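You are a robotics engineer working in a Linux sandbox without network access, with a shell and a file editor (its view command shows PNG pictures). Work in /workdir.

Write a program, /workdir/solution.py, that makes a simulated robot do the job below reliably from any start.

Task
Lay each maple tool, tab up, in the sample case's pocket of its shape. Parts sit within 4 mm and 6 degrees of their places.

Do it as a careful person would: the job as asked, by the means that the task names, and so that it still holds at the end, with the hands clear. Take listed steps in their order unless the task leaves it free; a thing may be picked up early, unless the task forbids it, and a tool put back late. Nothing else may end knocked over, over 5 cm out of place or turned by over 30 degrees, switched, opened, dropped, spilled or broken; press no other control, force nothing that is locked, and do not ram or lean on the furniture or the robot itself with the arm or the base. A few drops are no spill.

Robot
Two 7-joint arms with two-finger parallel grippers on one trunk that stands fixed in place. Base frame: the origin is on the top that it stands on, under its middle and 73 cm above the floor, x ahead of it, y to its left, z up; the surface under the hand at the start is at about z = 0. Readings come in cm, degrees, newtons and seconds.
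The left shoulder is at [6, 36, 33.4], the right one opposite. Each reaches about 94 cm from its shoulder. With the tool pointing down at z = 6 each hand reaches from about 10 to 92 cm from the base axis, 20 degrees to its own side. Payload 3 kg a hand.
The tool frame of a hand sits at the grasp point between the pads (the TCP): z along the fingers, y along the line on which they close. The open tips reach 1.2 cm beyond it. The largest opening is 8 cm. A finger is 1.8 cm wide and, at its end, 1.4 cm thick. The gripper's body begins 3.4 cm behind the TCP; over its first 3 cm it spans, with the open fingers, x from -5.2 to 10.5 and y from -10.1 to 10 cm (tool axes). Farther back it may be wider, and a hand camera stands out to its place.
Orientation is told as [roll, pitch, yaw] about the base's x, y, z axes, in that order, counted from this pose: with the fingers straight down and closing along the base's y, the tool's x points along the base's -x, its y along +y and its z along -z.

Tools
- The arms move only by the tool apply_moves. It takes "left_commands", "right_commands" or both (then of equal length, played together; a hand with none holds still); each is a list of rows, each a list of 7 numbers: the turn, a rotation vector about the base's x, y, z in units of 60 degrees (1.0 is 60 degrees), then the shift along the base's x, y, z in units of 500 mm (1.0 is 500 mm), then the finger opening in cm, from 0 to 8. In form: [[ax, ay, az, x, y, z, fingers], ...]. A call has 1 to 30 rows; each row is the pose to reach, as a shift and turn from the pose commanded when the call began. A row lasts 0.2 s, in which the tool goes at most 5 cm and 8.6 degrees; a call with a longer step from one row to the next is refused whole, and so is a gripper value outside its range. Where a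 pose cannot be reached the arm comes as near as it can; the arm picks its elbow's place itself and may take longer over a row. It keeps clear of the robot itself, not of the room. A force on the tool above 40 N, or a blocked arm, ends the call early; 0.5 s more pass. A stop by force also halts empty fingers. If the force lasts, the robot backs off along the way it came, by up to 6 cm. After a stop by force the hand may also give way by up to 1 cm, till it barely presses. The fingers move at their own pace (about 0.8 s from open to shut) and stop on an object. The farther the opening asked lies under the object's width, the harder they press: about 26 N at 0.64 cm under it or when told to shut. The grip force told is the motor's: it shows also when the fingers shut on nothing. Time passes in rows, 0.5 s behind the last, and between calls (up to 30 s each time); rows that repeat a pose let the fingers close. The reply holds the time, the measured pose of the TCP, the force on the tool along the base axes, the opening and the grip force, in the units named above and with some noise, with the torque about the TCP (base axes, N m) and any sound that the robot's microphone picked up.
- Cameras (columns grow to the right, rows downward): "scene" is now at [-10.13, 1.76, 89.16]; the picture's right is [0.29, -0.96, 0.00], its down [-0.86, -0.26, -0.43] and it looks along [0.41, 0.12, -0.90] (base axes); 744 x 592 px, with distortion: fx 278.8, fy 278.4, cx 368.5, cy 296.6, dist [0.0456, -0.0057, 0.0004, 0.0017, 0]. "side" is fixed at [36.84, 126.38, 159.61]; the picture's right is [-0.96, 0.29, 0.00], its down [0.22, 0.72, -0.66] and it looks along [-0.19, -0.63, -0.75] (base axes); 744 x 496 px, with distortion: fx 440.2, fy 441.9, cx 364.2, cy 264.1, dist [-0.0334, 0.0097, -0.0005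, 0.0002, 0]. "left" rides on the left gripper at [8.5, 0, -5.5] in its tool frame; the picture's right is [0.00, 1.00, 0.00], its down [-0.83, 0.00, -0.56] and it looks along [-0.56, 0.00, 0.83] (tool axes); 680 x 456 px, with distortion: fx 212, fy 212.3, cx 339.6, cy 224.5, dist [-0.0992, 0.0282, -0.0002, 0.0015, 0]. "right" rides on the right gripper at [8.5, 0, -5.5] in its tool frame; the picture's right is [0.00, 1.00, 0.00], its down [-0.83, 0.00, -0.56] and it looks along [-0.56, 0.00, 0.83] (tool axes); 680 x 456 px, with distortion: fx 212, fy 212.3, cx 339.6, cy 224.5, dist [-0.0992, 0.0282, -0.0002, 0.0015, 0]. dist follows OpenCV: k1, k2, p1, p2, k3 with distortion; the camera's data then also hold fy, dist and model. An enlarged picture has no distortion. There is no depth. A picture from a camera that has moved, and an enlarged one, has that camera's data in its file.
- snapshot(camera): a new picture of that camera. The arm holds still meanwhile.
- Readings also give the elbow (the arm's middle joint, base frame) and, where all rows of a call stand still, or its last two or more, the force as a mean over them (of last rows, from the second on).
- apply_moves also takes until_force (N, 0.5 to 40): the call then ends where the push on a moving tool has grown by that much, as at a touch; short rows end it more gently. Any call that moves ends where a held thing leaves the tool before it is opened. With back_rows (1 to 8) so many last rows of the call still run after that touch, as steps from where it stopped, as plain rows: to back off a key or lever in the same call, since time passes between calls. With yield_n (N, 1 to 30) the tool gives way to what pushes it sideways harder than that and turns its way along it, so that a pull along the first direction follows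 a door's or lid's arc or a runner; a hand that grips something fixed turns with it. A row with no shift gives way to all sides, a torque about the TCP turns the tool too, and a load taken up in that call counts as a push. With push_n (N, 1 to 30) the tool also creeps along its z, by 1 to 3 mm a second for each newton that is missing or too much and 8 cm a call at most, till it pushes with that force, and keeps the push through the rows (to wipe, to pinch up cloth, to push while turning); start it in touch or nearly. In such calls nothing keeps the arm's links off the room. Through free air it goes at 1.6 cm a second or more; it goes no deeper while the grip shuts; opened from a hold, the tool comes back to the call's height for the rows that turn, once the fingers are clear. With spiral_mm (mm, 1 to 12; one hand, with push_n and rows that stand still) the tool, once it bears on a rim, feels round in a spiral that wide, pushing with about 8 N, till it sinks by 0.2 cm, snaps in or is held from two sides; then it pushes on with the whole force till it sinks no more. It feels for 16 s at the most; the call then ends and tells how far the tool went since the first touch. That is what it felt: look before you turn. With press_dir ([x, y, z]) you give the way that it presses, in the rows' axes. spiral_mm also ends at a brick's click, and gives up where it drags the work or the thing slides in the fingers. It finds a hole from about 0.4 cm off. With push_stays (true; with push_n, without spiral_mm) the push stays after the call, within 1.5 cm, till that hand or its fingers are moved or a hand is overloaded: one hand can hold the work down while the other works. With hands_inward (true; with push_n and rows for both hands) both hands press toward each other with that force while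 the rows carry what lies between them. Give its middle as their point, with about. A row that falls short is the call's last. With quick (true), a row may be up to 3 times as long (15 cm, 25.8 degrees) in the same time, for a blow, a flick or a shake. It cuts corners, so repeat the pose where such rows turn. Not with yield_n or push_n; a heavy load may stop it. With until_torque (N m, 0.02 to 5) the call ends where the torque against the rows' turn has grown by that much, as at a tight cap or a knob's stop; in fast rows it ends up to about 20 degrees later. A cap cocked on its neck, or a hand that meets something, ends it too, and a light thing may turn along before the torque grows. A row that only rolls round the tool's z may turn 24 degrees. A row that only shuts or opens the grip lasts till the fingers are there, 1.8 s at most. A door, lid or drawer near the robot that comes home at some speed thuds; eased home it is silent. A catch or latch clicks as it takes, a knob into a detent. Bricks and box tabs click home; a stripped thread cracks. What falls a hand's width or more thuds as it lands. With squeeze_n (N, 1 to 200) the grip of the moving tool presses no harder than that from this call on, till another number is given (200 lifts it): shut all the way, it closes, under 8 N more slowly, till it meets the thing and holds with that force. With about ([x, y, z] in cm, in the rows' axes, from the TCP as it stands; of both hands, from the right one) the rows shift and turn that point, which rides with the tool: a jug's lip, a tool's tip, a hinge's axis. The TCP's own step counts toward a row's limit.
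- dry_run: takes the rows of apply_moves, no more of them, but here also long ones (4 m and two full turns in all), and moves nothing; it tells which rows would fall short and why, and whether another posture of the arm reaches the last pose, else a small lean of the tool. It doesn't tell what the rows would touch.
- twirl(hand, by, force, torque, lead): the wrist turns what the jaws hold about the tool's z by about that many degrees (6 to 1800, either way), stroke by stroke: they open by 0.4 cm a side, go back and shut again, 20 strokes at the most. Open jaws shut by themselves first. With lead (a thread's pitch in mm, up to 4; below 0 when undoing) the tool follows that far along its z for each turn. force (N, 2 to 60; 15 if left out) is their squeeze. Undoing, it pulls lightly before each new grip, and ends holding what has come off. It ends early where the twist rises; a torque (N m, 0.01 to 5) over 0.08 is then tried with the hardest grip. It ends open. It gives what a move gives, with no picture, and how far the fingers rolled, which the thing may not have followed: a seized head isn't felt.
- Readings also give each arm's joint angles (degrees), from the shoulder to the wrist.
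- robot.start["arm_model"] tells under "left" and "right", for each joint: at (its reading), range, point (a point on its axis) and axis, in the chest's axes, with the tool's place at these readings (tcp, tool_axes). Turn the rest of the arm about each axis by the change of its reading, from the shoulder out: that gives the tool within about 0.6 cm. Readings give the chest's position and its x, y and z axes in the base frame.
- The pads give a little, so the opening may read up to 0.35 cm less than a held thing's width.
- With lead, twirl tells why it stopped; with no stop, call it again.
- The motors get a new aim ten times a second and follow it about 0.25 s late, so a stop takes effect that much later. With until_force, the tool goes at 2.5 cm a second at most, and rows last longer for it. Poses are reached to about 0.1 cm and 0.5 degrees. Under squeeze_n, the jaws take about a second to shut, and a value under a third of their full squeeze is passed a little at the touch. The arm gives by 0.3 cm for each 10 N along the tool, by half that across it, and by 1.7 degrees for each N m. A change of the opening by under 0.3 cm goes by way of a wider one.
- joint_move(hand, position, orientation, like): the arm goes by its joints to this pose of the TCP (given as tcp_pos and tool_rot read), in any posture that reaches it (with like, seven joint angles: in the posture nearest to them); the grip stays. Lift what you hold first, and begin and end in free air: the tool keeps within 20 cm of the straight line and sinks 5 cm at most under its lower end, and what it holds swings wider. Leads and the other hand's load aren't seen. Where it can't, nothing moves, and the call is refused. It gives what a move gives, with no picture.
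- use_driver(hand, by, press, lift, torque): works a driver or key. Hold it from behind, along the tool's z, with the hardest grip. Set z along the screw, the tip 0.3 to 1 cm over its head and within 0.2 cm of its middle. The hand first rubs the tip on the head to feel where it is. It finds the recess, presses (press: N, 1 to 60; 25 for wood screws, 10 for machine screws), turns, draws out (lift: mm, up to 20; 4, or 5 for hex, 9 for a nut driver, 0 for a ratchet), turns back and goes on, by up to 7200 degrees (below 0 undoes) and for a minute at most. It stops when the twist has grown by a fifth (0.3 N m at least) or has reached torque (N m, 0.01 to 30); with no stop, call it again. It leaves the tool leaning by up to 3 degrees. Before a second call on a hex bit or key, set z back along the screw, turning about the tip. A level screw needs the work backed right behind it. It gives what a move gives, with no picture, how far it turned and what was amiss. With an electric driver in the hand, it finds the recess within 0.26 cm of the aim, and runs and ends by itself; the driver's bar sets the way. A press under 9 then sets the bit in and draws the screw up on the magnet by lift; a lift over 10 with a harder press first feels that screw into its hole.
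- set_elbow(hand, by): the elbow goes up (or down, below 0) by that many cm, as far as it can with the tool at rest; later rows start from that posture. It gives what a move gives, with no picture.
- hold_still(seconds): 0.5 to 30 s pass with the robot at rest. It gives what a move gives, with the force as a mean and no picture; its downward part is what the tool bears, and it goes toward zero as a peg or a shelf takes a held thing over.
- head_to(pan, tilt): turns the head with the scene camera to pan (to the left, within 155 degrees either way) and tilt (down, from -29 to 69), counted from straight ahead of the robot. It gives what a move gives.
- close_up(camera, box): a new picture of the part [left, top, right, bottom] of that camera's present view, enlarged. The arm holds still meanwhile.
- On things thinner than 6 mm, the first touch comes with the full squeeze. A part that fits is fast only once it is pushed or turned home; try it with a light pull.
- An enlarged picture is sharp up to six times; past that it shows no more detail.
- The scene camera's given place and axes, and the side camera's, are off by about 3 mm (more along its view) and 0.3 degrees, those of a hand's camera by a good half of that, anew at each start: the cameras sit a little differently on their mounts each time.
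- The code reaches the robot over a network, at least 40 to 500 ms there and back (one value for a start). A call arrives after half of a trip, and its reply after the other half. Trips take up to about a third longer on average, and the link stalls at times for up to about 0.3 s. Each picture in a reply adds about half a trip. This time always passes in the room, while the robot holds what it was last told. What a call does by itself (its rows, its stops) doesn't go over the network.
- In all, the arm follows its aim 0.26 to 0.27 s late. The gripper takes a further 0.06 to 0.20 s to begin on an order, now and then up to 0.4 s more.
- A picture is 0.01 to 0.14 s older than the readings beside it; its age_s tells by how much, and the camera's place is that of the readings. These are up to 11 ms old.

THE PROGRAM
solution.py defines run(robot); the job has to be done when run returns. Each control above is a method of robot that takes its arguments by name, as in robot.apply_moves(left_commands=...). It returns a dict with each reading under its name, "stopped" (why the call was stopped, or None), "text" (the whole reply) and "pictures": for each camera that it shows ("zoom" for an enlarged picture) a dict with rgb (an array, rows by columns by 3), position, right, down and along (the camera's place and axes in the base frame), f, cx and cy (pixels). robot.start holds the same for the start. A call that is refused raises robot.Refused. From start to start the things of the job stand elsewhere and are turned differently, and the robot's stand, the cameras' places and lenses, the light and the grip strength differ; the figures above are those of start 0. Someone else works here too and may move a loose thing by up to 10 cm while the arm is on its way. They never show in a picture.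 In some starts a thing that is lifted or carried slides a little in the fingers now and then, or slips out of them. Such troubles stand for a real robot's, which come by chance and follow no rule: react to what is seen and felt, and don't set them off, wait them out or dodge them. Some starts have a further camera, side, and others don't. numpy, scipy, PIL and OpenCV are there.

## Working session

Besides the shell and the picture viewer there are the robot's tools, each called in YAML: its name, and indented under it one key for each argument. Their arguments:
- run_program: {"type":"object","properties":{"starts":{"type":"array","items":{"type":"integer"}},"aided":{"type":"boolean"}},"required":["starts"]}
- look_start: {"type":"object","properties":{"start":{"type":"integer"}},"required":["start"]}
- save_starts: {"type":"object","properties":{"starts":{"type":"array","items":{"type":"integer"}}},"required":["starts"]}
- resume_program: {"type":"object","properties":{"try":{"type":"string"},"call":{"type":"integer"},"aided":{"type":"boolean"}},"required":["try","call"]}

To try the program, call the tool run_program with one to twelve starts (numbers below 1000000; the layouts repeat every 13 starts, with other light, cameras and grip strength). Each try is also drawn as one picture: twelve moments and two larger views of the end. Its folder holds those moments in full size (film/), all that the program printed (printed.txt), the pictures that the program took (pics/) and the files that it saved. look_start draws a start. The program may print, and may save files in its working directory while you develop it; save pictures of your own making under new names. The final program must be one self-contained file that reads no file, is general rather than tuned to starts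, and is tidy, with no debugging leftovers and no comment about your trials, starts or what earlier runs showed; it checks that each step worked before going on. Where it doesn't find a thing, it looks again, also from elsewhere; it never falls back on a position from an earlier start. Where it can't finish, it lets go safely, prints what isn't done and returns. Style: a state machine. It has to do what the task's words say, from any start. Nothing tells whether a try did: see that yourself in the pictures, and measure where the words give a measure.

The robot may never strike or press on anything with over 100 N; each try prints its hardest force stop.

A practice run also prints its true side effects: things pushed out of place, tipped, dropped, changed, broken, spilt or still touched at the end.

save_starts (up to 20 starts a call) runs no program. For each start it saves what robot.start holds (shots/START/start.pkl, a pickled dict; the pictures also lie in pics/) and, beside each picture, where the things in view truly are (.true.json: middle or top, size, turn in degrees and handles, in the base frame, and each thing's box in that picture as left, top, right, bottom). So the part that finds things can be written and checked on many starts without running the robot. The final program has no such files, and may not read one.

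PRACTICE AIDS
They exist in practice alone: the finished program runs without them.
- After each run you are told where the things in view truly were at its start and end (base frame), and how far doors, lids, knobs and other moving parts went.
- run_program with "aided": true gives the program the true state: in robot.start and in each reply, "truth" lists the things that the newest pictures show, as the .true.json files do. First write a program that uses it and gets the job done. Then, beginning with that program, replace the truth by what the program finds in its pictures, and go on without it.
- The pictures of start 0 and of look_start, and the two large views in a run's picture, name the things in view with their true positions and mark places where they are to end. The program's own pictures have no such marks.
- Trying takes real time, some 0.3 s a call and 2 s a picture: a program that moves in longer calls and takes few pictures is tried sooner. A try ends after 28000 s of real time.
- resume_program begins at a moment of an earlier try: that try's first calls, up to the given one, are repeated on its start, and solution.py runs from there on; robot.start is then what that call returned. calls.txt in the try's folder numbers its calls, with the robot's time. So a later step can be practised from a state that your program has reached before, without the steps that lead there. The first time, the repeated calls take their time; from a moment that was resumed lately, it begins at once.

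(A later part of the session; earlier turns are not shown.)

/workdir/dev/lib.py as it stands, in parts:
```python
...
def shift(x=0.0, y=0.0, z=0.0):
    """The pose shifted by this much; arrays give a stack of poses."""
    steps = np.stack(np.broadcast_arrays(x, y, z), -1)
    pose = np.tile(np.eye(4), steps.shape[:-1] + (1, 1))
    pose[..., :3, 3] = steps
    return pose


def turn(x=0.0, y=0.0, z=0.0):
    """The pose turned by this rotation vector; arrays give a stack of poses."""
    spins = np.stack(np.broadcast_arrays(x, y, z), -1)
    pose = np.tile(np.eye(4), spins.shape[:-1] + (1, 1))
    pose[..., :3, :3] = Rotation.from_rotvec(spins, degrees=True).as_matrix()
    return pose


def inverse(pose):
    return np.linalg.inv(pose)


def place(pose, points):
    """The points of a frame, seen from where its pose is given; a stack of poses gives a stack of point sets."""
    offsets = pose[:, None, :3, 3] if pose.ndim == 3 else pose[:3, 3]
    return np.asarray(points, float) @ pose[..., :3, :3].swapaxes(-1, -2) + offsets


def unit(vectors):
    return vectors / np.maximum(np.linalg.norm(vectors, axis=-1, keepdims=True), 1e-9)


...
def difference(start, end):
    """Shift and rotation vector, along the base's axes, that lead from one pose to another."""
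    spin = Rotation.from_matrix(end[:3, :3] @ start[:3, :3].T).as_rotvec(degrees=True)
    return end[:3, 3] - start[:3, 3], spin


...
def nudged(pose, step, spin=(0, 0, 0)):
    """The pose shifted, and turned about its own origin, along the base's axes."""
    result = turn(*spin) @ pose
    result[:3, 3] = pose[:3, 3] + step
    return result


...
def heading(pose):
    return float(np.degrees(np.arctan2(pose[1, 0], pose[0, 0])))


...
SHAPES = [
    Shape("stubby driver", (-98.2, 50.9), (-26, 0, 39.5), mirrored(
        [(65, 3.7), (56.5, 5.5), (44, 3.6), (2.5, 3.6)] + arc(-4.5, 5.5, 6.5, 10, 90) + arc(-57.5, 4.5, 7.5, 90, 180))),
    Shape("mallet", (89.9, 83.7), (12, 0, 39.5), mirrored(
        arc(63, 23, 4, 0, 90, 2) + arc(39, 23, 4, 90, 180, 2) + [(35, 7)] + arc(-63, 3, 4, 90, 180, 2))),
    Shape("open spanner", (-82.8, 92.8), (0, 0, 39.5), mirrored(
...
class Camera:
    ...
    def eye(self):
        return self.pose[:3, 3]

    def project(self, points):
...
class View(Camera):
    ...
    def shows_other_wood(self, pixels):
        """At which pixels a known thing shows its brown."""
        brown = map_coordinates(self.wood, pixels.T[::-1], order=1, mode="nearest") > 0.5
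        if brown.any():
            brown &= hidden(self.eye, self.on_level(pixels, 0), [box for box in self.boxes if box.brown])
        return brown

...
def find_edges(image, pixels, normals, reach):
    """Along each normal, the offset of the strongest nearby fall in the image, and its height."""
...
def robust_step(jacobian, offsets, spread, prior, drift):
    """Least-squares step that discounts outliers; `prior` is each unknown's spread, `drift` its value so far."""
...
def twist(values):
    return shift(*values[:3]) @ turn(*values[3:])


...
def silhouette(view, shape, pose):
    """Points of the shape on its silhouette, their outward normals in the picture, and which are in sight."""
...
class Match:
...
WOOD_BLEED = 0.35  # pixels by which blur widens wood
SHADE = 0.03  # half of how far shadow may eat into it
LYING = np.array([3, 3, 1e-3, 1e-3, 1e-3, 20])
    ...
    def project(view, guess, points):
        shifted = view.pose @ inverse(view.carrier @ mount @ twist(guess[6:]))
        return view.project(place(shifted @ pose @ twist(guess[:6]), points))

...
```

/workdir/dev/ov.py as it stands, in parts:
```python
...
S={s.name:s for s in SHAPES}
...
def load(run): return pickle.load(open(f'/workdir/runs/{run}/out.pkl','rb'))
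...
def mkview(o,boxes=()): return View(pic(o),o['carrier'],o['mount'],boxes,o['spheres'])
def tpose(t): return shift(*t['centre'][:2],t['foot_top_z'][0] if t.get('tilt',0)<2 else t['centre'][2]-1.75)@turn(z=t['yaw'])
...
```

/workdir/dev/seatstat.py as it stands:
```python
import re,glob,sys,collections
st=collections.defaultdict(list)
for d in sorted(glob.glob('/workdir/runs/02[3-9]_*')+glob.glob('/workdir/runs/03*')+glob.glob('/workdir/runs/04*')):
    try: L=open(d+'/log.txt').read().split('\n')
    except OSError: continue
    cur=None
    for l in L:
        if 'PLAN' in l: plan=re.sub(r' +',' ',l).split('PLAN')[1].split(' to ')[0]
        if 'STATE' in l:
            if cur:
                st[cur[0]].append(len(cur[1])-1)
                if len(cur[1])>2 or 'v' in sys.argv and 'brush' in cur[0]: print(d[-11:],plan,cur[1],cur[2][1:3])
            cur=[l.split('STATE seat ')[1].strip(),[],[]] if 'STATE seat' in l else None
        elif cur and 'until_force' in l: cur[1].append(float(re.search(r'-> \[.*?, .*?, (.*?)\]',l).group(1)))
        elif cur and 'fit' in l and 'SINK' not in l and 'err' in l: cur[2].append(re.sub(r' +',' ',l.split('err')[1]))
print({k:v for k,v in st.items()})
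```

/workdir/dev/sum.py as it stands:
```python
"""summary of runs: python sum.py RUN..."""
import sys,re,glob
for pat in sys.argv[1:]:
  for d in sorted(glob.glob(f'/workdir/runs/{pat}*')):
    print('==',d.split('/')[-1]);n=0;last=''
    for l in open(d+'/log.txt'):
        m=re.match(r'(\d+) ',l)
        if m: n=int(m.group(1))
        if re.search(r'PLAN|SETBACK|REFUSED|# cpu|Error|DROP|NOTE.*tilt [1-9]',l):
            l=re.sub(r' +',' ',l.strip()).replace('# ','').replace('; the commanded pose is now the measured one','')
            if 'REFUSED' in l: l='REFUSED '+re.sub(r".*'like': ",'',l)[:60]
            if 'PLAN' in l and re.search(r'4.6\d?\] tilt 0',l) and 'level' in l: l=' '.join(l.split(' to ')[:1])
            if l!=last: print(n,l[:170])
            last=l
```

```bash
cd /workdir/dev; python seatstat.py | grep 031_ | cut -c1-220; grep -c "leant" ../runs/031*/log.txt;  python sum.py 031 | grep -v PLAN | cut -c1-150; python - <<'E'
import re
L=open('/workdir/runs/031_start43/log.txt').read().split('\n')
i=[k for k,l in enumerate(L) if 'STATE seat dusting' in l][0]
print(L[i-1][:5])
for l in L[:i]:
    if 'rim 1736' in l: last=l
print(last)
for l in L[i:i+75]:
    if 'STATE' in l and 'seat' not in l: break
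    if 'fit' in l and 'SINK' not in l: print(re.sub(' +',' ',l)[22:])
    elif 'until_force' in l:
        a=re.findall(r'\[[^\]]*\]',l.split('->')[1]);print('   low',a[0],a[1],a[3])
E
```

```text
031_start43  tape measure right w 0.8 gcost 5.1 slant 40 [10.57, 9.73, 9.7, 9.68, 9.67, 8.57] [' [ 0.17 0. 0.04 0. -0.08 8.34] tilt 0', ' [ 0.16 0.02 0.27 -0.08 0.01 7.79] tilt 0']
031_start43  plumb bob left w 0.8 gcost 3.3 slant 40 [9.56, 8.98, 8.99, 9.02, 7.82] [' [ 0.08 0.07 -0.06 -0.2 -0.15 0.67] tilt 0', ' [ 0.08 0.1 -0.04 0.4 -0.08 0.15] tilt 0']
031_start43  clamp left w 3.5 gcost 5.5 slant 30 [9.73, 8.83, 7.83] [' [ 0. 0.01 0.07 -0.09 -0.2 0.16] tilt 0', ' [ 0.05 0.02 -0.05 0. -0.1 0.15] tilt 0']
031_start43  dusting brush left w 0.8 gcost 0.0 slant 0 [9.46, 8.74, 8.71, 8.77, 8.72, 8.7, 8.76] [' [ 0.02 0.26 0. -0.1 0.4 0.06] tilt 0', ' [0.02 0.28 0.03 0.4 0. 0.06] tilt 0']
031_start45  mallet left w 4.0 gcost 3.0 slant 0 [9.48, 8.67, 7.52] [' [ 0.02 0.14 0.05 0.2 -0.1 0.35] tilt 0', ' [ 0.02 0.07 -0.03 0.2 -0.1 -0.05] tilt 0']
031_start45  ring spanner left w 0.8 gcost 0.0 slant 0 [9.81, 8.83, 7.67] [' [ 0.04 -0.06 0.02 -0.1 -0.2 -0.25] tilt 1', ' [ 0.03 0.04 0.08 -0.2 -0.2 -0.07] tilt 1']
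031_start46  ring spanner left w 0.8 gcost 3.3 slant 40 [9.75, 7.81, 7.8] [' [ 0.01 -0.12 0.38 0.3 -0.08 -0.15] tilt 0']
031_start47  magnifier right w 3.2 gcost 7.2 slant 50 [9.83, 8.95, 7.77] [' [-0.13 -0.02 0.05 0.13 -0.1 -0.31] tilt 0', ' [-0.06 -0.09 -0.03 0.19 -0.1 0.02] tilt 0']
031_start47  clamp right w 3.5 gcost 3.0 slant 0 [9.62, 8.92, 8.94, 8.93, 8.94, 8.92, 7.76] [' [-0.05 -0.03 0.16 -0.2 -0. 0.45] tilt 2', ' [-0.12 -0.06 0.18 0.3 0. 0.09] tilt 2']
031_start47  pocket level right w 0.8 gcost 9.5 slant 19 [10.74, 9.86, 8.7] [' [ 0.02 -0.21 0.02 0.53 0.06 179.33] tilt 1', ' [ 0.04 -0.16 -0.04 0.53 -0.1 179.27] tilt 1']
031_start48  magnifier right w 0.8 gcost 0.8 slant 10 [10.52, 9.34, 8.33] [' [-0. 0.04 -0.48 -0.3 -0.4 0.27] tilt 4']
../runs/031_start43/log.txt:0
../runs/031_start45/log.txt:0
../runs/031_start46/log.txt:0
../runs/031_start47/log.txt:0
../runs/031_start48/log.txt:0
== 031_start43
297 NOTE tape measure [35.59 0.02 4.77] tilt 1 true tilt 0 dist 0.12
461 SETBACK seat the dusting brush does not go into its pocket
570 cpu 66.580129142
== 031_start45
478 cpu 42.080014692
== 031_start46
458 cpu 85.533068592
== 031_start47
514 cpu 81.098784369
== 031_start48
374 SETBACK carry the left hand was stopped: stopped in row 15 (left hand): the held thing left the tool
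420 SETBACK carry the right hand was stopped: stopped in row 15 (right hand): the held thing left the tool
479 cpu 142.500614793
   # 
   # rim 1736 [32.51 -0.    0.  ] -89.94 mount [ 0.  0.  0. -0.  0. -0.] 0.93
iew 110 ag 0.85 seen 0.79 moved [ 0. -0. -0. 0. -0. 0.2] err [ 0.07 0.2 0.05 -0.1 0.4 0.1 ] tilt 0
   low [30.28, -8.36, 9.46] [0.0, 0.0, -89.9] [-0.9, -0.8, 0.2]
iew 111 ag 0.85 seen 0.79 moved [ 0. 0.06 0. 0. -0. -0.04] err [ 0.02 0.26 0. -0.1 0.4 0.06] tilt 0
   low [30.28, -8.47, 8.74] [0.4, 0.0, -89.9] [-0.5, 1.2, 0.9]
iew 112 ag 0.85 seen 0.79 moved [ 0. -0.01 -0. 0. -0. 0. ] err [0.02 0.28 0.03 0.4 0. 0.06] tilt 0
   low [30.25, -8.33, 8.71] [0.4, -0.1, -89.9] [-1.1, -0.1, 0.3]
iew 113 ag 0.84 seen 0.80 moved [ 0. -0. 0. -0. -0. 0.03] err [0.02 0.3 0.04 0.3 0. 0.1 ] tilt 0
   low [30.26, -8.55, 8.77] [0.4, 0.3, -89.9] [0.8, -0.2, 1.8]
iew 114 ag 0.83 seen 0.80 moved [-0. -0.01 -0. 0. -0. 0.01] err [ 0.05 0.25 -0.01 0.3 -0.1 0.1 ] tilt 0
   low [30.24, -8.37, 8.72] [0.4, -0.1, -89.9] [0.6, 0.2, -0.2]
iew 115 ag 0.87 seen 0.81 moved [ 0. -0.03 -0. 0. -0. 0.01] err [ 0.09 0.31 0.05 -0.2 -0.1 0.12] tilt 1
   low [30.39, -8.39, 8.7] [0.4, 0.1, -89.7] [0.2, -1.0, 0.1]
iew 116 ag 0.86 seen 0.81 moved [-0. -0.02 -0. 0. -0. -0.02] err [ 0.08 0.28 0.09 -0. -0. -0.2 ] tilt 1
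   low [30.05, -8.32, 8.76] [0.4, 0.1, -90.2] [-0.5, 0.1, 0.3]
```

```bash
cd /workdir/dev; export OMP_NUM_THREADS=1; grep -E "fit (dusting|tape)" ../runs/031_start43/log.txt | grep -v SINK | sed 's/  */ /g' | awk '$6>55' | cut -c1-150 | grep -E "view (6[0-9]|7[0-9]|10[6-9]|11[0-1]) " | head -20; python ov.py 031_start43 108 109 111; cat ../src/30_vision.py | sed -n 1,260p
```

```text
 # fit tape measure view 72 ag 1.00 seen 1.00 moved [ 0.04 0.08 0. 0. -0. 0.37] err [-0.03 0.06 -0. 0. 0. 0.34] tilt 0
 # fit tape measure view 73 ag 0.82 seen 0.58 moved [ 0.03 -0.06 0. -0. 0. 1.82] err [-0.01 0.1 0. 0. 0. 2.16] tilt 0
 # fit tape measure view 74 ag 0.84 seen 0.58 moved [0.01 0.01 0. 0. 0. 3.03] err [ 0.14 0.03 -0. -0.1 -0.23 5.2 ] tilt 0
 # fit tape measure view 75 ag 0.79 seen 0.62 moved [0.03 0.01 0. 0. 0. 3.81] err [ 0.17 0. 0.04 0. -0.08 8.34] tilt 0
 # fit tape measure view 76 ag 0.86 seen 0.62 moved [-0.01 -0. -0. 0. -0. -0.42] err [ 0.16 0.02 0.27 -0.08 0.01 7.79] tilt 0
 # fit tape measure view 77 ag 0.90 seen 0.61 moved [-0.03 -0.01 -0. 0. 0. -0.43] err [ 0.09 0.06 0.3 -0.08 0.01 7.37] tilt 1
 # fit tape measure view 78 ag 0.91 seen 0.59 moved [-0.01 -0. -0. 0. 0. -0.19] err [ 0.07 -0. 0.36 -0.08 0.01 6.98] tilt 1
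 # fit tape measure view 79 ag 0.91 seen 0.58 moved [-0. -0.01 -0. 0. -0. -0.89] err [ 0.07 0.05 0.31 -0.08 0.01 6.09] tilt 1
 # fit dusting brush view 108 ag 0.97 seen 1.00 moved [-0.02 0.08 0. -0. 0. -0.11] err [-0.11 0.12 0. 0. 0. 0.32] tilt 0
 # fit dusting brush view 109 ag 0.81 seen 0.79 moved [-0.06 0.13 -0. 0. 0. -0.53] err [-0.17 0.15 0. 0. 0. -0.2 ] tilt 0
 # fit dusting brush view 110 ag 0.85 seen 0.79 moved [ 0. -0. -0. 0. -0. 0.2] err [ 0.07 0.2 0.05 -0.1 0.4 0.1 ] tilt 0
 # fit dusting brush view 111 ag 0.85 seen 0.79 moved [ 0. 0.06 0. 0. -0. -0.04] err [ 0.02 0.26 0. -0.1 0.4 0.06] tilt 0


# ---------------------------------------------------------------- vision

class Camera:
    """A picture's geometry. `pose` has the axes right, down and along."""

    def __init__(self, picture, pose=None):
        if pose is None:
            pose = shift(*picture["position"])
            axes = np.transpose([picture["right"], picture["down"], picture["along"]])
            pose[:3, :3] = Rotation.from_matrix(axes).as_matrix()
        self.pose = pose
        self.size = np.array(picture["rgb"].shape[1::-1])
        self.focal = np.array([picture["f"], picture.get("fy", picture["f"])], float)
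        self.centre = np.array([picture["cx"], picture["cy"]], float)
        self.distortion = np.array(picture.get("dist", np.zeros(5)), float)

    @property
    def eye(self):
        return self.pose[:3, 3]

    def project(self, points):
        local = (points - self.eye) @ self.pose[:3, :3]
        x, y = np.moveaxis(local[..., :2] / np.maximum(local[..., 2:], 0.01), -1, 0)
        k1, k2, p1, p2, k3 = self.distortion
        square = np.minimum(x * x + y * y, 5.0)
        gain = 1 + square * (k1 + square * (k2 + square * k3))
        bent = [x * gain + 2 * p1 * x * y + p2 * (square + 2 * x * x),
                y * gain + p1 * (square + 2 * y * y) + 2 * p2 * x * y]
        return np.clip(np.stack(bent, -1) * self.focal + self.centre, -3e4, 3e4)

    def on_level(self, pixels, height):
        """Where the rays through these pixels meet a level plane."""
        flat = ((np.asarray(pixels, float) - self.centre) / self.focal).reshape(-1, 1, 2)
        flat = cv2.undistortPoints(flat, np.eye(3), self.distortion)[:, 0]
        rays = np.c_[flat, np.ones(len(flat))] @ self.pose[:3, :3].T
        return self.eye + rays * (height - self.eye[2]) / np.minimum(rays[:, 2:], -1e-3)

    def frames(self, points, border=3):
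        pixels = self.project(points)
        return ((pixels >= border) & (pixels < self.size - border)).all(-1)

    def scale(self, points):
        """Pixels to the cm at these points."""
        return self.focal[0] / np.linalg.norm(points - self.eye, axis=-1)

    def resolves(self, points):
        """Which points of the ground are seen from near enough, and steeply enough, to tell where they are."""
        return self.scale(points) * unit(self.eye - points)[..., 2] > 1.4


def hidden(eye, points, boxes, spheres=np.zeros((0, 4))):
    """Which points the boxes and spheres hide from the eye."""
    lengths, rays = np.linalg.norm(points - eye, axis=1), unit(points - eye)
    result = np.zeros(len(points), bool)
    for offset, radius in zip(spheres[:, :3] - eye, spheres[:, 3]):
        ahead = rays @ offset
        along = np.clip(ahead, 0, lengths)
        result |= offset @ offset - along * (2 * ahead - along) < radius ** 2
    for box in boxes:
        result |= box.hides(eye, points)
    return result


class View(Camera):
    """A picture, with what stood in the way when it was taken. The camera sat at `mount` on its `carrier`."""

    def __init__(self, picture, carrier, mount, boxes=(), spheres=np.zeros((0, 4))):
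        super().__init__(picture, carrier @ mount)
        self.carrier, self.mount, self.boxes, self.spheres = carrier, mount, boxes, spheres
        self.rgb = cv2.GaussianBlur(np.asarray(picture["rgb"], np.float32), (0, 0), 0.7)
        self.light = np.log(self.rgb.mean(2) + 10)
        red, blue = self.rgb[..., 0], self.rgb[..., 2] * self.grey_ratio()
        self.wood = np.clip(((red - blue) / (red + blue + 100) - 0.02) / 0.065, 0, 1)

    def grey_ratio(self):
        """Red over blue of the grey table and foam, which gives the colour cast."""
        pixels = np.mgrid[4:self.size[0]:12, 4:self.size[1]:12].reshape(2, -1).T
        colours = self.rgb[pixels[:, 1], pixels[:, 0]] + 1
        ratios = colours[:, 0] / colours[:, 2]
        ground = self.on_level(pixels, 0)
        grey = (colours.min(1) > 30) & (colours.max(1) < 235) & (ratios < 1.3)
        table = grey & (np.abs(ground[:, :2] - [32, 0]) < [42, 65]).all(1)
        chosen = table if table.sum() > 50 else grey
        return float(np.median(ratios[chosen])) if chosen.any() else 1.0

    def among(self, boxes):
        """The same picture, with these boxes standing in it."""
        view = copy.copy(self)
        view.boxes = boxes
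        return view

    def sees(self, points):
        return self.frames(points) & ~hidden(self.eye, points, self.boxes, self.spheres)

    def shows_other_wood(self, pixels):
        """At which pixels a known thing shows its brown."""
        brown = map_coordinates(self.wood, pixels.T[::-1], order=1, mode="nearest") > 0.5
        if brown.any():
            brown &= hidden(self.eye, self.on_level(pixels, 0), [box for box in self.boxes if box.brown])
        return brown

    def sample(self, image, points):
        pixels = self.project(points)
        return map_coordinates(image, [pixels[..., 1], pixels[..., 0]], order=1, mode="nearest")


def find_edges(image, pixels, normals, reach):
    """Along each normal, the offset of the strongest nearby fall in the image, and its height."""
    count = int(np.clip(2 * reach, 5, 24))
    spacing = max(reach / count, 0.5)
    steps = np.arange(-count - 3, count + 4) * spacing
    lines = pixels[:, None] + normals[:, None] * steps[:, None]
    profile = map_coordinates(image, [lines[..., 1], lines[..., 0]], order=1, mode="nearest")
    fall = (profile[:, :-4] + profile[:, 1:-3] - profile[:, 3:-1] - profile[:, 4:]) / 2
    steps = steps[2:-2]
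    best = (fall * (1 - 0.4 * (steps / steps[-1]) ** 2))[:, 1:-1].argmax(1) + 1
    before, at, after = (fall[np.arange(len(best)), best + k] for k in (-1, 0, 1))
    return steps[best] + spacing * np.clip((before - after) / (2 * (before - 2 * at + after) - 1e-6), -1, 1), at


def robust_step(jacobian, offsets, spread, prior, drift):
    """Least-squares step that discounts outliers; `prior` is each unknown's spread, `drift` its value so far."""
    step = np.zeros(len(prior))
    for _ in range(5):
        weights = 1 / (spread ** 2 + (offsets - jacobian @ step) ** 2)
        normal = jacobian.T @ (jacobian * weights[:, None]) + np.diag(prior ** -2.0)
        step = np.linalg.solve(normal, jacobian.T @ (weights * offsets) - drift / prior ** 2)
    return step


def twist(values):
    return shift(*values[:3]) @ turn(*values[3:])


def draw_shape(shape, to_pixels, size):
    """The shape's silhouette; `to_pixels` takes points of its frame to the pixels of a mask of this size."""
    mask = np.zeros(size[::-1], np.uint8)
    corners = np.round(to_pixels(shape.corners) * 16).astype(np.int32)
    for loops in shape.faces:
        cv2.fillPoly(mask, [corners[loop] for loop in loops], 1, cv2.LINE_8, 4)
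    for wall in corners[shape.walls]:
        cv2.fillConvexPoly(mask, wall, 1, cv2.LINE_8, 4)
    return mask


def silhouette(view, shape, pose):
    """Points of the shape on its silhouette, their outward normals in the picture, and which are in sight."""
    points = place(pose, shape.edge_points)
    pixels = view.project(points)
    along = unit(view.project(points + 0.05 * shape.edge_directions @ pose[:3, :3].T) - pixels)
    normals = along[:, ::-1] * [1, -1]
    low = pixels.min(0)
    zoom = min(25 / view.scale(pose[:3, 3]), 500 / (np.ptp(pixels, axis=0).max() + 1))
    size = (np.ptp(pixels, axis=0) * zoom).astype(int) + 16
    mask = draw_shape(shape, lambda p: np.clip((view.project(place(pose, p)) - low) * zoom + 8, -999, 999), size)

    def covered(offset):
        column, row = np.round((pixels - low) * zoom + 8 + normals * offset).astype(int).T
        return mask[row, column] > 0

    ahead, behind = covered(1.8) | covered(5), covered(-1.8) | covered(-5)
    rim = ahead != behind
    normals = np.where(ahead[:, None], -normals, normals)
    return shape.edge_points[rim], normals[rim], view.sees(points[rim] + 0.15 * UP)


@dataclass
class Match:
    """A shape fitted to pictures: `seen` is the share of its silhouette in sight, `agreement` the share of that
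    which lies on an edge of wood."""
    shape: object
    pose: np.ndarray
    agreement: float
    seen: float
    length: float

    @property
    def score(self):
        return self.length * (2 * self.agreement - 1)

    def good(self, seen, agreement=0.75):
        return self.agreement > agreement and self.seen > seen


YAWS = np.array([turn(z=yaw) for yaw in np.arange(0, 360, 7.5)])
WOOD_BLEED = 0.35  # pixels by which blur widens wood
SHADE = 0.03  # half of how far shadow may eat into it
LYING = np.array([3, 3, 1e-3, 1e-3, 1e-3, 20])
SINKING = np.array([1e-3, 1e-3, 3, 1e-3, 1e-3, 1e-3])
FREE = np.array([3, 3, 3, 20, 20, 20])
WIDE_REACHES = (1.2, 0.9, 0.7, 0.45, 0.3, 0.2, 0.15)


def fit_shape(views, shape, pose, spread=LYING, reaches=(0.7, 0.4, 0.25, 0.15)):
    """Move the pose until the shape's silhouette lies on the edges of wood in the views.

    `spread` tells how far the shape's tab may be off along and about the base's axes."""
    pivot = shift(*place(pose, shape.tab))
    start, values = inverse(pivot) @ pose, np.zeros(6)
    for reach in reaches:
        jacobians, offsets, count, hits, total = [], [], 0, 0, 0
        for view in views:
            points, normals, seen = silhouette(view, shape, pose)
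            points, normals, total = points[seen], normals[seen], total + len(seen)
            scale = view.scale(pivot[:3, 3])
            pixels = view.project(place(pose, points))
            offset, strength = find_edges(view.wood, pixels, normals, reach * scale)
            offset, found = offset - WOOD_BLEED, strength > 0.3
            agreeing = found & (np.abs(offset + SHADE * scale) < 1 + (0.08 + SHADE) * scale)
            telling = agreeing | ~view.shows_other_wood(pixels + 0.15 * scale * normals)
            count, hits, found = count + telling.sum(), hits + agreeing.sum(), found & (telling | (reach > 0.5))
            moved = [view.project(place(pivot @ twist(values + 0.01 * e) @ start, points)) for e in np.eye(6)]
            jacobians.append(((moved - pixels) * normals).sum(-1).T[found] / 0.01 / scale)
            offsets.append(offset[found] / scale)
        values += robust_step(np.vstack(jacobians), np.concatenate(offsets), reach / 3, spread / 4, values)
        pose = pivot @ twist(values) @ start
    return Match(shape, pose, hits / max(count, 1), count / max(total, 1), count * EDGE_SPACING / len(views))


POCKET_RIMS = np.vstack([shape.pocket_rim() for shape in SHAPES])
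LEAFLET_RIM = leaflet_rim()
ROUGH, ON_TABLE = np.array([2, 2, 0.05, 1e-3, 1e-3, 5]), np.array([2, 2, 0.005, 1e-3, 1e-3, 5])
FIXED, MOUNT_SPREAD = np.full(6, 1e-3), np.array([0.6, 0.6, 0.8, 0.6, 0.6, 0.6])
CASE_AGREEMENT = 0.55


def fit_rim(views, rim, pose, spread=ROUGH, mount_spread=FIXED, reaches=(0.7, 0.45, 0.3, 0.2)):
    """Move a thing, and the one camera of the views on its mount, until the light falls off across its rim.

    Each row of `rim` is a point and the rim's direction there, with the dark side to its left.
    Gives the thing's pose, the camera's mount and the share of the rim in sight that agrees."""
    values, mount = np.zeros(12), views[0].mount

    def project(view, guess, points):
        shifted = view.pose @ inverse(view.carrier @ mount @ twist(guess[6:]))
        return view.project(place(shifted @ pose @ twist(guess[:6]), points))

    for reach in reaches:
        jacobians, offsets, count, hits = [], [], 0, 0
        for view in views:
            placed = place(pose @ twist(values[:6]), rim[:, :3])
            seen = view.sees(placed + 0.1 * UP)
            points, directions = rim[seen, :3], rim[seen, 3:]
            pixels = project(view, values, points)
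            darkward = unit(project(view, values, points + 0.05 * directions) - pixels)[:, ::-1] * [1, -1]
            scale = np.median(view.scale(placed[seen])) if seen.any() else 1.0
            offset, strength = find_edges(view.light, pixels, darkward, reach * scale)
            found = strength > 0.08
            count += len(found)
            hits += np.sum(found & (np.abs(offset) < 0.7 + 0.06 * scale))
            moved = [project(view, values + 0.01 * e, points) for e in np.eye(12)]
            jacobians.append(((moved - pixels) * darkward).sum(-1).T[found] / 0.01 / scale)
            offsets.append(offset[found] / scale)
        prior = np.r_[spread, mount_spread] / 4
        values += robust_step(np.vstack(jacobians), np.concatenate(offsets), reach / 3, prior, values)
    return pose @ twist(values[:6]), mount @ twist(values[6:]), hits / max(count, 100)
```

View /workdir/v/a.png

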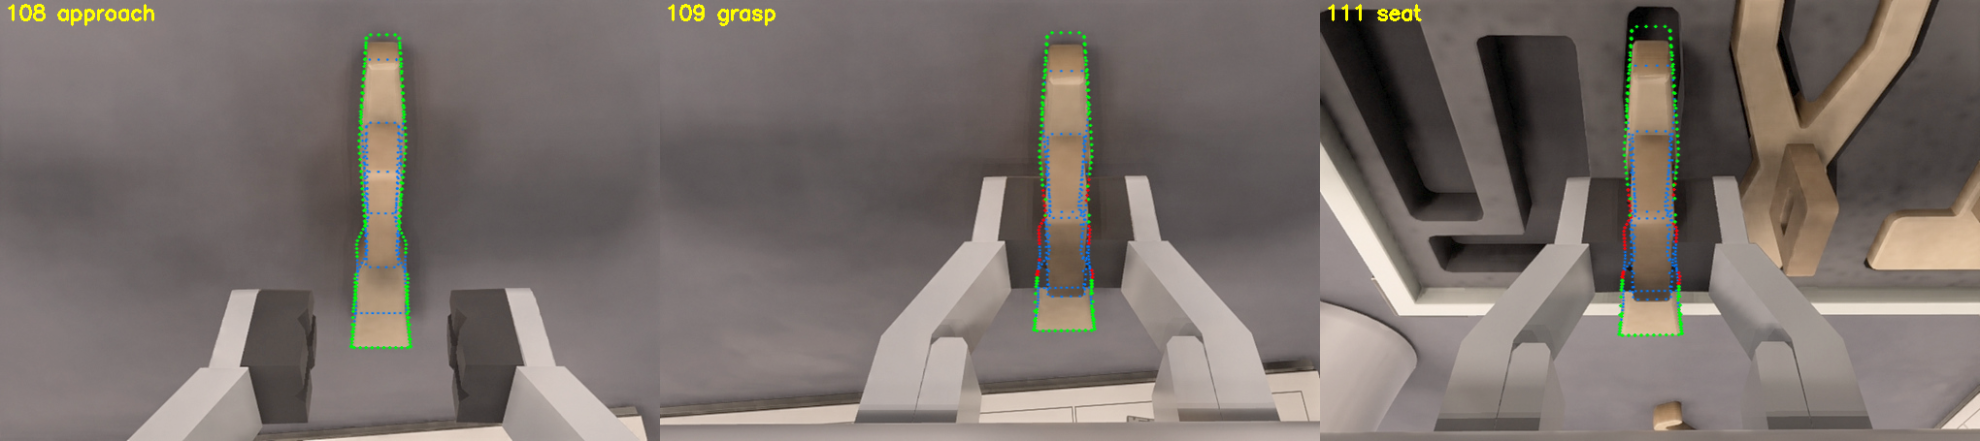

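```bash
cd /workdir/dev; export OMP_NUM_THREADS=1; sed -n 1,95p ../src/10_shapes.py; cat > hb0.py <<'E'
"""collect in-hand views with truth"""
from ov import *
import glob
B=[]
for d in sorted(glob.glob('/workdir/runs/026_*')+glob.glob('/workdir/runs/027_*')+glob.glob('/workdir/runs/031_*')):
    run=d.split('/')[-1];O=load(run);last=None
    for i,o in enumerate(O):
        if o['tag']=='grasp': k=0
        if o['tag']=='seat':
            k+=1
            t=o['truth'].get('maple '+o['shape'])
            if k==2 and t and t.get('tilt',0)<2 and o['fits']:
                B.append(dict(run=run,i=i,o={k:o[k] for k in('pic','carrier','mount','spheres','shape','fits','case','hand')},t=t,case=o['truth']['sample case']))
print(len(B));pickle.dump(B,open('hb.pkl','wb'))
E
python hb0.py
```

```text
# ---------------------------------------------------------------- the tools and the case

BODY_HEIGHT, TAB_TOP, TAB_THICKNESS = 1.5, 3.5, 0.8
FOAM_TOP, POCKET_FLOOR, POCKET_PLAY = 5.75, 4.62, 0.18
POCKET_DEPTH = FOAM_TOP - POCKET_FLOOR
EDGE_SPACING, PLAN_SPACING = 0.2, 0.1


def arc(x, y, radius, first, last, pieces=None):
    pieces = pieces or int(abs(last - first) / 25) + 1
    angles = np.radians(np.linspace(first, last, pieces + 1))
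    return list(zip(x + radius * np.cos(angles), y + radius * np.sin(angles)))


def ring(x, radius, pieces=16):
    return arc(x, 0, radius, 0, 360, pieces)[:-1]


def mirrored(half):
    """The whole outline for the half on the positive side of the x axis."""
    return half + [(x, -y) for x, y in half[::-1] if abs(y) > 1e-6]


def along_outline(loop, spacing):
    """Evenly spaced points on a closed outline, and its direction at each."""
    points, directions = [], []
    for a, b in zip(loop, np.roll(loop, -1, 0)):
        count = max(round(np.linalg.norm(b - a) / spacing), 1)
        points += [a + (b - a) * (k + 0.5) / count for k in range(count)]
        directions += [unit(b - a)] * count
    return np.array(points), np.array(directions)


def inside_outlines(loops):
    """A grid of points within the first outline and outside the others."""
    mask = np.zeros((200, 200), np.uint8)
    cv2.fillPoly(mask, [np.round(loop[:, ::-1] / PLAN_SPACING + 100).astype(np.int32) for loop in loops], 1)
    return (np.argwhere(mask) - 100) * PLAN_SPACING


class Shape:
    """A tool: a flat body with an upright tab along its x axis. Its frame is under the middle of the body.

    Given in mm: its pocket's place in the case, its tab's middle and length, its outline (anticlockwise), its holes."""

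    def __init__(self, name, pocket, tab, outline, holes=(), reversible=False):
        self.name = name
        self.seats = [shift(*np.divide(pocket, 10), POCKET_FLOOR) @ turn(z=spin) for spin in (0, 180)[:1 + reversible]]
        self.outline = np.array(outline) / 10
        self.tab = np.array([tab[0] / 10, tab[1] / 10, (BODY_HEIGHT + TAB_TOP) / 2])
        self.tab_size = np.array([tab[2] / 10, TAB_THICKNESS, TAB_TOP - BODY_HEIGHT])
        self.radius = float(np.linalg.norm(self.outline, axis=1).max())
        self.corners, self.faces, self.walls = np.zeros((0, 3)), [], np.zeros((0, 4), int)
        self.edge_points, self.edge_directions = np.zeros((0, 3)), np.zeros((0, 3))
        self.add_prism([self.outline] + [np.array(hole) / 10 for hole in holes], (0.03, BODY_HEIGHT - 0.03))
        tab_outline = self.tab[:2] + np.array([(1, 1), (-1, 1), (-1, -1), (1, -1)]) * self.tab_size[:2] / 2
        self.add_prism([tab_outline], (BODY_HEIGHT, TAB_TOP - 0.03))
        self.spheres = np.array([(*point, 0.75, 0.7) for point in along_outline(self.outline, 0.1)[0][::14]])
        self.plan = inside_outlines([self.corners[loop, :2] for loop in self.faces[0]])
        volumes = len(self.plan) * PLAN_SPACING ** 2 * BODY_HEIGHT, self.tab_size.prod()
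        self.balance = np.average([[*self.plan.mean(0), BODY_HEIGHT / 2], self.tab], 0, volumes)
        faces = [np.insert(self.plan[::23], 2, height, 1) for height in (0, BODY_HEIGHT)]
        self.skin = np.insert(np.vstack([self.edge_points[::3], *faces]), 3, 0, 1)

    def pocket_rim(self):
        """Points on the rim of its pocket, and the rim's direction there, in the case's frame."""
        points, directions = along_outline(self.outline, EDGE_SPACING)
        rim = points + POCKET_PLAY * directions[:, ::-1] * [1, -1]
        foam = rim + 0.2 * directions[:, ::-1] * [1, -1]
        clear = np.linalg.norm(foam[:, None] - points, axis=2).min(1) > POCKET_PLAY + 0.18
        return np.c_[np.insert(rim + self.seats[0][:2, 3], 2, FOAM_TOP, 1), np.insert(directions, 2, 0, 1)][clear]

    def boxes(self, pose, margin=0.0):
        spans = [(np.r_[self.outline.min(0), 0], np.r_[self.outline.max(0), BODY_HEIGHT]),
                 (self.tab - self.tab_size / 2, self.tab + self.tab_size / 2)]
        return [Box(pose, low - margin, high + margin, brown=True) for low, high in spans]

    def sunk(self):
        """What shows of the tool when it lies in its pocket."""
        shape, outline = copy.deepcopy(self), cKDTree(along_outline(self.outline, 0.02)[0])
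        for points in (shape.corners, shape.edge_points):
            outer = outline.query(points[:, :2])[0] < 0.03
            points[outer, 2] = np.maximum(points[outer, 2], POCKET_DEPTH - 0.35)
        return shape

    def grounded(self, pose):
        """The pose raised or lowered until the tool just touches the table."""
        if slant(pose) < 2:
            return shift(*pose[:2, 3]) @ turn(z=heading(pose))
        return raised(pose, -place(pose, self.corners)[:, 2].min())

    def resting(self, pose):
        """The pose that the tool topples into when it is let go on the table."""
176
```

```bash
cd /workdir/dev; export OMP_NUM_THREADS=1; cat > hb.py <<'E'
from ov import *
import time
B=pickle.load(open('hb.pkl','rb'))
def fit2(views, shape, pose, spread=LYING, reaches=(0.7, 0.4, 0.25, 0.15),floor=0,inset=0,bevel=0,shrink=1e-4,local=False,dbg=False):
    pivot = shift(*place(pose, shape.tab))
    start, values = inverse(pivot) @ pose, np.zeros(7)
    for reach in reaches:
        jacobians, offsets, count, hits, total = [], [], 0, 0, 0
        for view in views:
            points, normals, seen = silhouette(view, shape, pose)
            points, normals, total = points[seen], normals[seen], total + len(seen)
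            scale = view.scale(pivot[:3, 3])
            P=place(pose, points);pixels = view.project(P)
            offset, strength = find_edges(view.wood, pixels, normals, reach * scale)
            offset, found = offset - WOOD_BLEED, strength > 0.3
            agreeing = found & (np.abs(offset + SHADE * scale) < 1 + (0.08 + SHADE) * scale)
            telling = agreeing | ~view.shows_other_wood(pixels + 0.15 * scale * normals)
            count, hits, found = count + telling.sum(), hits + agreeing.sum(), found & (telling | (reach > 0.5))
            moved = [view.project(place(pivot @ twist(values[:6] + 0.01 * e) @ start, points)) for e in np.eye(6)]
            own=view.focal[0]/((P-view.eye)@view.pose[:3,2])
            sc=own if local else np.full(len(P),scale)
            J=((moved - pixels) * normals).sum(-1).T / 0.01 / sc[:,None]
            jacobians.append(np.c_[J,own/sc][found])
            offsets.append((offset/sc+(inset-values[6])*own/sc)[found])
            if dbg: print(reach,np.c_[points,offset/own,strength,telling][np.abs(points[:,0])>5.45].round(2)[::2])
        values += robust_step(np.vstack(jacobians), np.concatenate(offsets), max(reach / 3,floor), np.r_[spread / 4,shrink], values)
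        pose = pivot @ twist(values[:6]) @ start
    return pose,values[6]
V=[mkview(b['o']) for b in B[:0]]
def run(variants,sel=lambda b:True,dbg=False):
    R={k:[] for k in variants};rng=np.random.default_rng(0);names=[]
    for b in B:
        if not sel(b): continue
        o=b['o'];v=mkview(o);sh=S[o['shape']];est=o['fits'][-1][1];tp=tpose(b['t'])
        dy=(heading(tp)-heading(est)+90)%180-90
        tr=shift(*tp[:2,3],est[2,3])@turn(z=dy)@shift(*-est[:3,3])@est
        sc=[x for s2 in SHAPES if s2 is not sh for x in []]
        for rep in range(2):
            st=nudged(tr,np.r_[rng.normal(size=2)*0.1,0],np.array([0,0,rng.normal()*0.5]));names.append((b['run'],b['i'],sh.name))
            for k,kw in variants.items():
                p,s=fit2([v],sh,st,**kw,dbg=dbg);d=p[:2,3]-tr[:2,3];away=unit(tr[:2,3]-v.eye[:2])
                R[k].append((d@away,d@[-away[1],away[0]],difference(tr,p)[1][2],s))
    for k,r in R.items():
        r=np.array(r);n=np.linalg.norm(r[:,:2],axis=1)
        print(f'{k:22s} mean',r.mean(0).round(3).tolist(),'sd',r.std(0).round(3).tolist(),'p50/90/98',np.percentile(n,[50,90,98]).round(3).tolist(),'maxyaw',np.abs(r[:,2]).max().round(1),flush=True)
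    return R,names
G=np.array([3,3,1e-3,1e-3,1e-3,3])
if __name__=='__main__':
    run({'base':{}},lambda b:b['run']=='031_start43' and b['i']==111,dbg=True)
E
python hb.py | head -60
```

```text
0.7 [[-5.5   0.31  0.03 -0.06  0.95  1.  ]
 [-5.5  -0.1   0.03 -0.06  0.96  1.  ]
 [ 5.5  -0.93  1.47 -0.14  0.94  1.  ]
 [ 5.5  -0.52  1.47 -0.13  0.94  1.  ]
 [ 5.5  -0.1   1.47 -0.13  0.94  1.  ]
 [ 5.5   0.31  1.47 -0.12  0.92  1.  ]
 [ 5.5   0.72  1.47 -0.12  0.91  1.  ]
 [ 5.5   1.03  0.23 -0.    0.78  1.  ]
 [ 5.5   1.03  0.83 -0.02  0.99  1.  ]
 [ 5.5   1.03  1.43 -1.02  0.    1.  ]
 [-5.5   0.41  0.53  0.06  0.88  1.  ]
 [-5.5   0.41  1.13  0.06  0.97  1.  ]
 [-5.5  -0.41  0.23 -0.05  0.95  1.  ]
 [-5.5  -0.41  0.83 -0.01  0.97  1.  ]
 [-5.5  -0.41  1.43 -0.01  0.98  1.  ]
 [ 5.5  -1.03  0.53 -0.    0.99  1.  ]
 [ 5.5  -1.03  1.13  0.02  0.96  1.  ]]
0.4 [[-5.5   0.31  0.03 -0.09  0.7   1.  ]
 [-5.5  -0.1   0.03 -0.08  0.85  1.  ]
 [ 5.5  -0.93  1.47 -0.13  0.75  1.  ]
 [ 5.5  -0.52  1.47 -0.12  0.74  1.  ]
 [ 5.5  -0.1   1.47 -0.12  0.75  1.  ]
 [ 5.5   0.31  1.47 -0.11  0.78  1.  ]
 [ 5.5   0.72  1.47 -0.11  0.81  1.  ]
 [ 5.5   1.03  0.23 -0.01  0.57  1.  ]
 [ 5.5   1.03  0.83 -0.03  0.83  1.  ]
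 [ 5.5   1.03  1.43 -0.59  0.    1.  ]
 [-5.5   0.41  0.53  0.02  0.74  1.  ]
 [-5.5   0.41  1.13  0.02  0.83  1.  ]
 [-5.5  -0.41  0.23 -0.04  0.83  1.  ]
 [-5.5  -0.41  0.83  0.02  0.9   1.  ]
 [-5.5  -0.41  1.43  0.02  0.88  1.  ]
 [ 5.5  -1.03  0.53 -0.    0.84  1.  ]
 [ 5.5  -1.03  1.13  0.02  0.81  1.  ]]
0.25 [[-5.5   0.31  0.03 -0.11  0.51  1.  ]
 [-5.5  -0.1   0.03 -0.1   0.68  1.  ]
 [ 5.5  -0.93  1.47 -0.11  0.54  1.  ]
 [ 5.5  -0.52  1.47 -0.11  0.59  1.  ]
 [ 5.5  -0.1   1.47 -0.1   0.59  1.  ]
 [ 5.5   0.31  1.47 -0.1   0.59  1.  ]
 [ 5.5   0.72  1.47 -0.1   0.63  1.  ]
 [ 5.5   1.03  0.23 -0.01  0.41  1.  ]
 [ 5.5   1.03  0.83 -0.03  0.67  1.  ]
 [ 5.5   1.03  1.43 -0.1   0.02  1.  ]
 [-5.5   0.41  0.53  0.01  0.59  1.  ]
 [-5.5   0.41  1.13  0.01  0.68  1.  ]
 [-5.5  -0.41  0.23 -0.06  0.48  1.  ]
 [-5.5  -0.41  0.83  0.02  0.73  1.  ]
 [-5.5  -0.41  1.43  0.03  0.8   1.  ]
 [ 5.5  -1.03  0.53 -0.01  0.74  1.  ]
 [ 5.5  -1.03  1.13  0.02  0.66  1.  ]]
0.15 [[-5.5   0.31  0.03 -0.14  0.    1.  ]
 [-5.5  -0.1   0.03 -0.14  0.02  1.  ]
 [ 5.5  -0.93  1.47 -0.05  0.52  1.  ]
 [ 5.5  -0.52  1.47 -0.05  0.59  1.  ]
 [ 5.5  -0.1   1.47 -0.05  0.6   1.  ]
 [ 5.5   0.31  1.47 -0.04  0.62  1.  ]
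 [ 5.5   0.72  1.47 -0.04  0.63  1.  ]
 [ 5.5   1.03  0.23 -0.01  0.4   1.  ]
 [ 5.5   1.03  0.83 -0.03  0.68  1.  ]
```

```bash
cd /workdir/dev; export OMP_NUM_THREADS=1; cat > hb2.py <<'E'
from hb import *
VS=[{'base':{},'grip':dict(spread=G),'floor.1':dict(spread=G,floor=.1),'inset.03':dict(spread=G,inset=.03),'shrink':dict(spread=G,shrink=.05)},
{'floor+reach':dict(spread=G,floor=.1,reaches=(.7,.4,.25,.25)),'local':dict(spread=G,local=True),'inset+floor':dict(spread=G,inset=.03,floor=.1,reaches=(.7,.4,.25,.25)),'floor.2':dict(spread=G,floor=.2,reaches=(.7,.4,.25,.25)),'shrink+floor':dict(spread=G,shrink=.05,floor=.1,reaches=(.7,.4,.25,.25))}]
R,names=run(VS[int(sys.argv[1])])
pickle.dump((R,names),open(f'hb_r{sys.argv[1]}.pkl','wb'))
E
(python hb2.py 0 > r1.txt &); python hb2.py 1 > r2.txt; sleep 8; cat r1.txt r2.txt
```

```text
base                   mean [0.019, 0.044, 0.032, -0.0] sd [0.067, 0.051, 0.383, 0.0] p50/90/98 [0.078, 0.15, 0.172] maxyaw 3.0
grip                   mean [0.019, 0.044, 0.02, -0.0] sd [0.067, 0.051, 0.285, 0.0] p50/90/98 [0.079, 0.15, 0.173] maxyaw 0.8
floor.1                mean [0.019, 0.046, 0.016, -0.0] sd [0.061, 0.05, 0.286, 0.0] p50/90/98 [0.076, 0.142, 0.178] maxyaw 0.8
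inset.03               mean [-0.009, 0.043, -0.013, 0.0] sd [0.072, 0.049, 0.323, 0.0] p50/90/98 [0.075, 0.145, 0.228] maxyaw 0.9
shrink                 mean [0.006, 0.044, -0.002, -0.012] sd [0.068, 0.049, 0.288, 0.027] p50/90/98 [0.076, 0.141, 0.186] maxyaw 0.8
floor+reach            mean [0.019, 0.046, 0.018, -0.0] sd [0.06, 0.05, 0.287, 0.0] p50/90/98 [0.077, 0.142, 0.176] maxyaw 0.8
local                  mean [0.018, 0.044, 0.022, -0.0] sd [0.07, 0.051, 0.286, 0.0] p50/90/98 [0.079, 0.151, 0.202] maxyaw 0.9
inset+floor            mean [-0.005, 0.044, 0.002, 0.0] sd [0.063, 0.049, 0.296, 0.0] p50/90/98 [0.076, 0.14, 0.178] maxyaw 0.8
floor.2                mean [0.018, 0.046, 0.019, -0.0] sd [0.059, 0.05, 0.299, 0.0] p50/90/98 [0.076, 0.139, 0.18] maxyaw 0.9
shrink+floor           mean [0.009, 0.045, 0.005, -0.011] sd [0.063, 0.049, 0.286, 0.024] p50/90/98 [0.076, 0.139, 0.171] maxyaw 0.8
```

```bash
cd /workdir/dev; export OMP_NUM_THREADS=1; cat > hb3.py <<'E'
from hb import *
import collections
R,names=pickle.load(open('hb_r1.pkl','rb'));r=np.array(R['shrink+floor'])[::2]
G=collections.defaultdict(list);H=collections.defaultdict(list)
for b,e in zip(B,r):
    G[b['run'][4:],b['o']['hand']].append(e);H[b['o']['shape']].append(e)
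for k,v in G.items(): print(k,len(v),np.mean(v,0).round(2),np.std(v,0).round(2)[:2])
for k,v in H.items(): print(k,len(v),np.mean(v,0).round(2),np.std(v,0).round(2)[:2])
for b in B[::30]: p=b['o']['pic'];print({k:np.round(p[k],2).tolist() for k in('f','cx','cy')},b['o']['mount'][:3,3])
E
python hb3.py; cat tbias.py | head -40
```

```text
('start27', 'right') 10 [ 0.02  0.02  0.2  -0.02] [0.04 0.06]
('start27', 'left') 6 [ 0.08  0.01  0.36 -0.02] [0.06 0.04]
('start31', 'left') 7 [ 0.03  0.05 -0.08 -0.02] [0.04 0.02]
('start31', 'right') 4 [0.01 0.03 0.03 0.  ] [0.01 0.03]
('start35', 'left') 9 [ 0.04  0.06 -0.03 -0.02] [0.05 0.04]
('start35', 'right') 4 [-0.04  0.06 -0.3  -0.03] [0.02 0.04]
('start36', 'left') 11 [-0.04 -0.01 -0.09 -0.03] [0.09 0.04]
('start36', 'right') 2 [0.01 0.02 0.24 0.01] [0.   0.02]
('start37', 'left') 6 [ 0.03  0.06  0.01 -0.01] [0.06 0.04]
('start37', 'right') 5 [ 0.04  0.04 -0.31  0.  ] [0.04 0.05]
('start38', 'right') 7 [-0.02  0.07 -0.06 -0.01] [0.03 0.06]
('start38', 'left') 6 [ 0.06  0.02 -0.1   0.  ] [0.02 0.04]
('start40', 'right') 4 [0.01 0.1  0.29 0.01] [0.05 0.04]
('start40', 'left') 6 [ 0.01  0.04  0.04 -0.01] [0.04 0.03]
('start44', 'left') 8 [ 0.    0.08  0.03 -0.04] [0.06 0.04]
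('start44', 'right') 5 [ 0.01  0.08 -0.02 -0.01] [0.03 0.04]
('start49', 'left') 9 [-0.05  0.02  0.07 -0.01] [0.06 0.03]
('start49', 'right') 3 [ 0.02  0.09  0.12 -0.01] [0.02 0.02]
('start43', 'left') 10 [-0.02  0.05  0.07 -0.02] [0.06 0.02]
('start43', 'right') 5 [-0.    0.06  0.03  0.01] [0.04 0.06]
('start45', 'right') 9 [-0.04  0.04 -0.08 -0.02] [0.05 0.05]
('start45', 'left') 4 [ 0.02  0.09 -0.1   0.01] [0.03 0.05]
('start46', 'right') 5 [ 0.06 -0.01  0.06  0.  ] [0.05 0.05]
('start46', 'left') 8 [ 0.02  0.05 -0.01 -0.01] [0.05 0.03]
('start47', 'right') 6 [ 0.05  0.05 -0.07  0.01] [0.13 0.05]
('start47', 'left') 5 [ 0.02  0.05  0.19 -0.  ] [0.02 0.04]
('start48', 'left') 9 [ 0.02  0.05 -0.05 -0.  ] [0.03 0.03]
('start48', 'right') 3 [-0.01  0.08 -0.13 -0.02] [0.05 0.05]
stubby driver 14 [ 0.    0.02 -0.08 -0.03] [0.08 0.03]
mallet 13 [-0.02  0.07 -0.01 -0.04] [0.04 0.06]
open spanner 14 [-0.04  0.03  0.   -0.03] [0.08 0.05]
ring spanner 14 [ 0.03  0.05  0.   -0.  ] [0.05 0.05]
pliers 13 [-0.01  0.05  0.04 -0.01] [0.04 0.03]
tape measure 15 [0.02 0.03 0.04 0.  ] [0.05 0.06]
magnifier 12 [ 0.02  0.06  0.04 -0.  ] [0.03 0.05]
plumb bob 13 [-0.    0.06  0.04 -0.  ] [0.06 0.05]
clamp 11 [ 0.02  0.02 -0.02 -0.03] [0.06 0.04]
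dusting brush 14 [-0.01  0.07 -0.01 -0.01] [0.06 0.05]
pocket level 16 [ 0.08  0.04 -0.04 -0.01] [0.06 0.04]
angle key 13 [0.01 0.04 0.01 0.01] [0.04 0.05]
try square 14 [ 0.02  0.04  0.07 -0.01] [0.05 0.04]
{'f': 426.5, 'cx': 219.6, 'cy': 68.4} [ 8.5  -0.05 -5.8 ]
{'f': 390.9, 'cx': 337.9, 'cy': 174.1} [ 8.67  0.03 -5.51]
{'f': 457.4, 'cx': 344.5, 'cy': 44.0} [ 8.32  0.1  -5.28]
{'f': 379.2, 'cx': 340.1, 'cy': 112.3} [ 8.49  0.01 -5.57]
{'f': 450.6, 'cx': 343.4, 'cy': -7.5} [ 8.47  0.01 -5.35]
{'f': 491.0, 'cx': 336.8, 'cy': 51.9} [ 8.73 -0.11 -5.75]
from tper import *
for s in (0,1,2,3,5,6):
    out=pickle.load(open(f'../runs/011_start{s}/out.pkl','rb'));T={**truth(s),**out[-1]['truth']}
    tc=tpose(T['sample case']);tl=tpose(T['leaflet'])@shift(0,-9.65)
    _,m,a2=fit_rim([V(out[1])],POCKET_RIMS,tc,FIXED,MOUNT_SPREAD*4,(1,.7,.45,.3,.2))
    fixed=case_boxes(tc)+leaflet_boxes(tl);R={}
    for i,o in enumerate(out[3:],3):
        if o['hand']=='scene': o['mount']=m
        v=V(o,fixed)
        for sh in SHAPES:
            p=tpose(T['maple '+sh.name])
            if not v.sees(place(p,sh.corners)+.1*UP).all() or v.scale(p[:3,3])<3.5: continue
            q=fit_shape([v],sh,p).pose;pts,n,seen=silhouette(v,sh,q)
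            off,st=find_edges(v.wood,v.project(place(q,pts)),n,3)
            R.setdefault(o['hand'],[]).append((v.scale(p[:3,3]),np.median(off[st>.3]),np.subtract(*np.percentile(off[st>.3],[84,16]))/2,(st>.3).mean(),np.median(st)))
    for h,r in R.items(): print(s,h,len(r),np.mean(r,0),np.std(r,0)[1].round(2))
```

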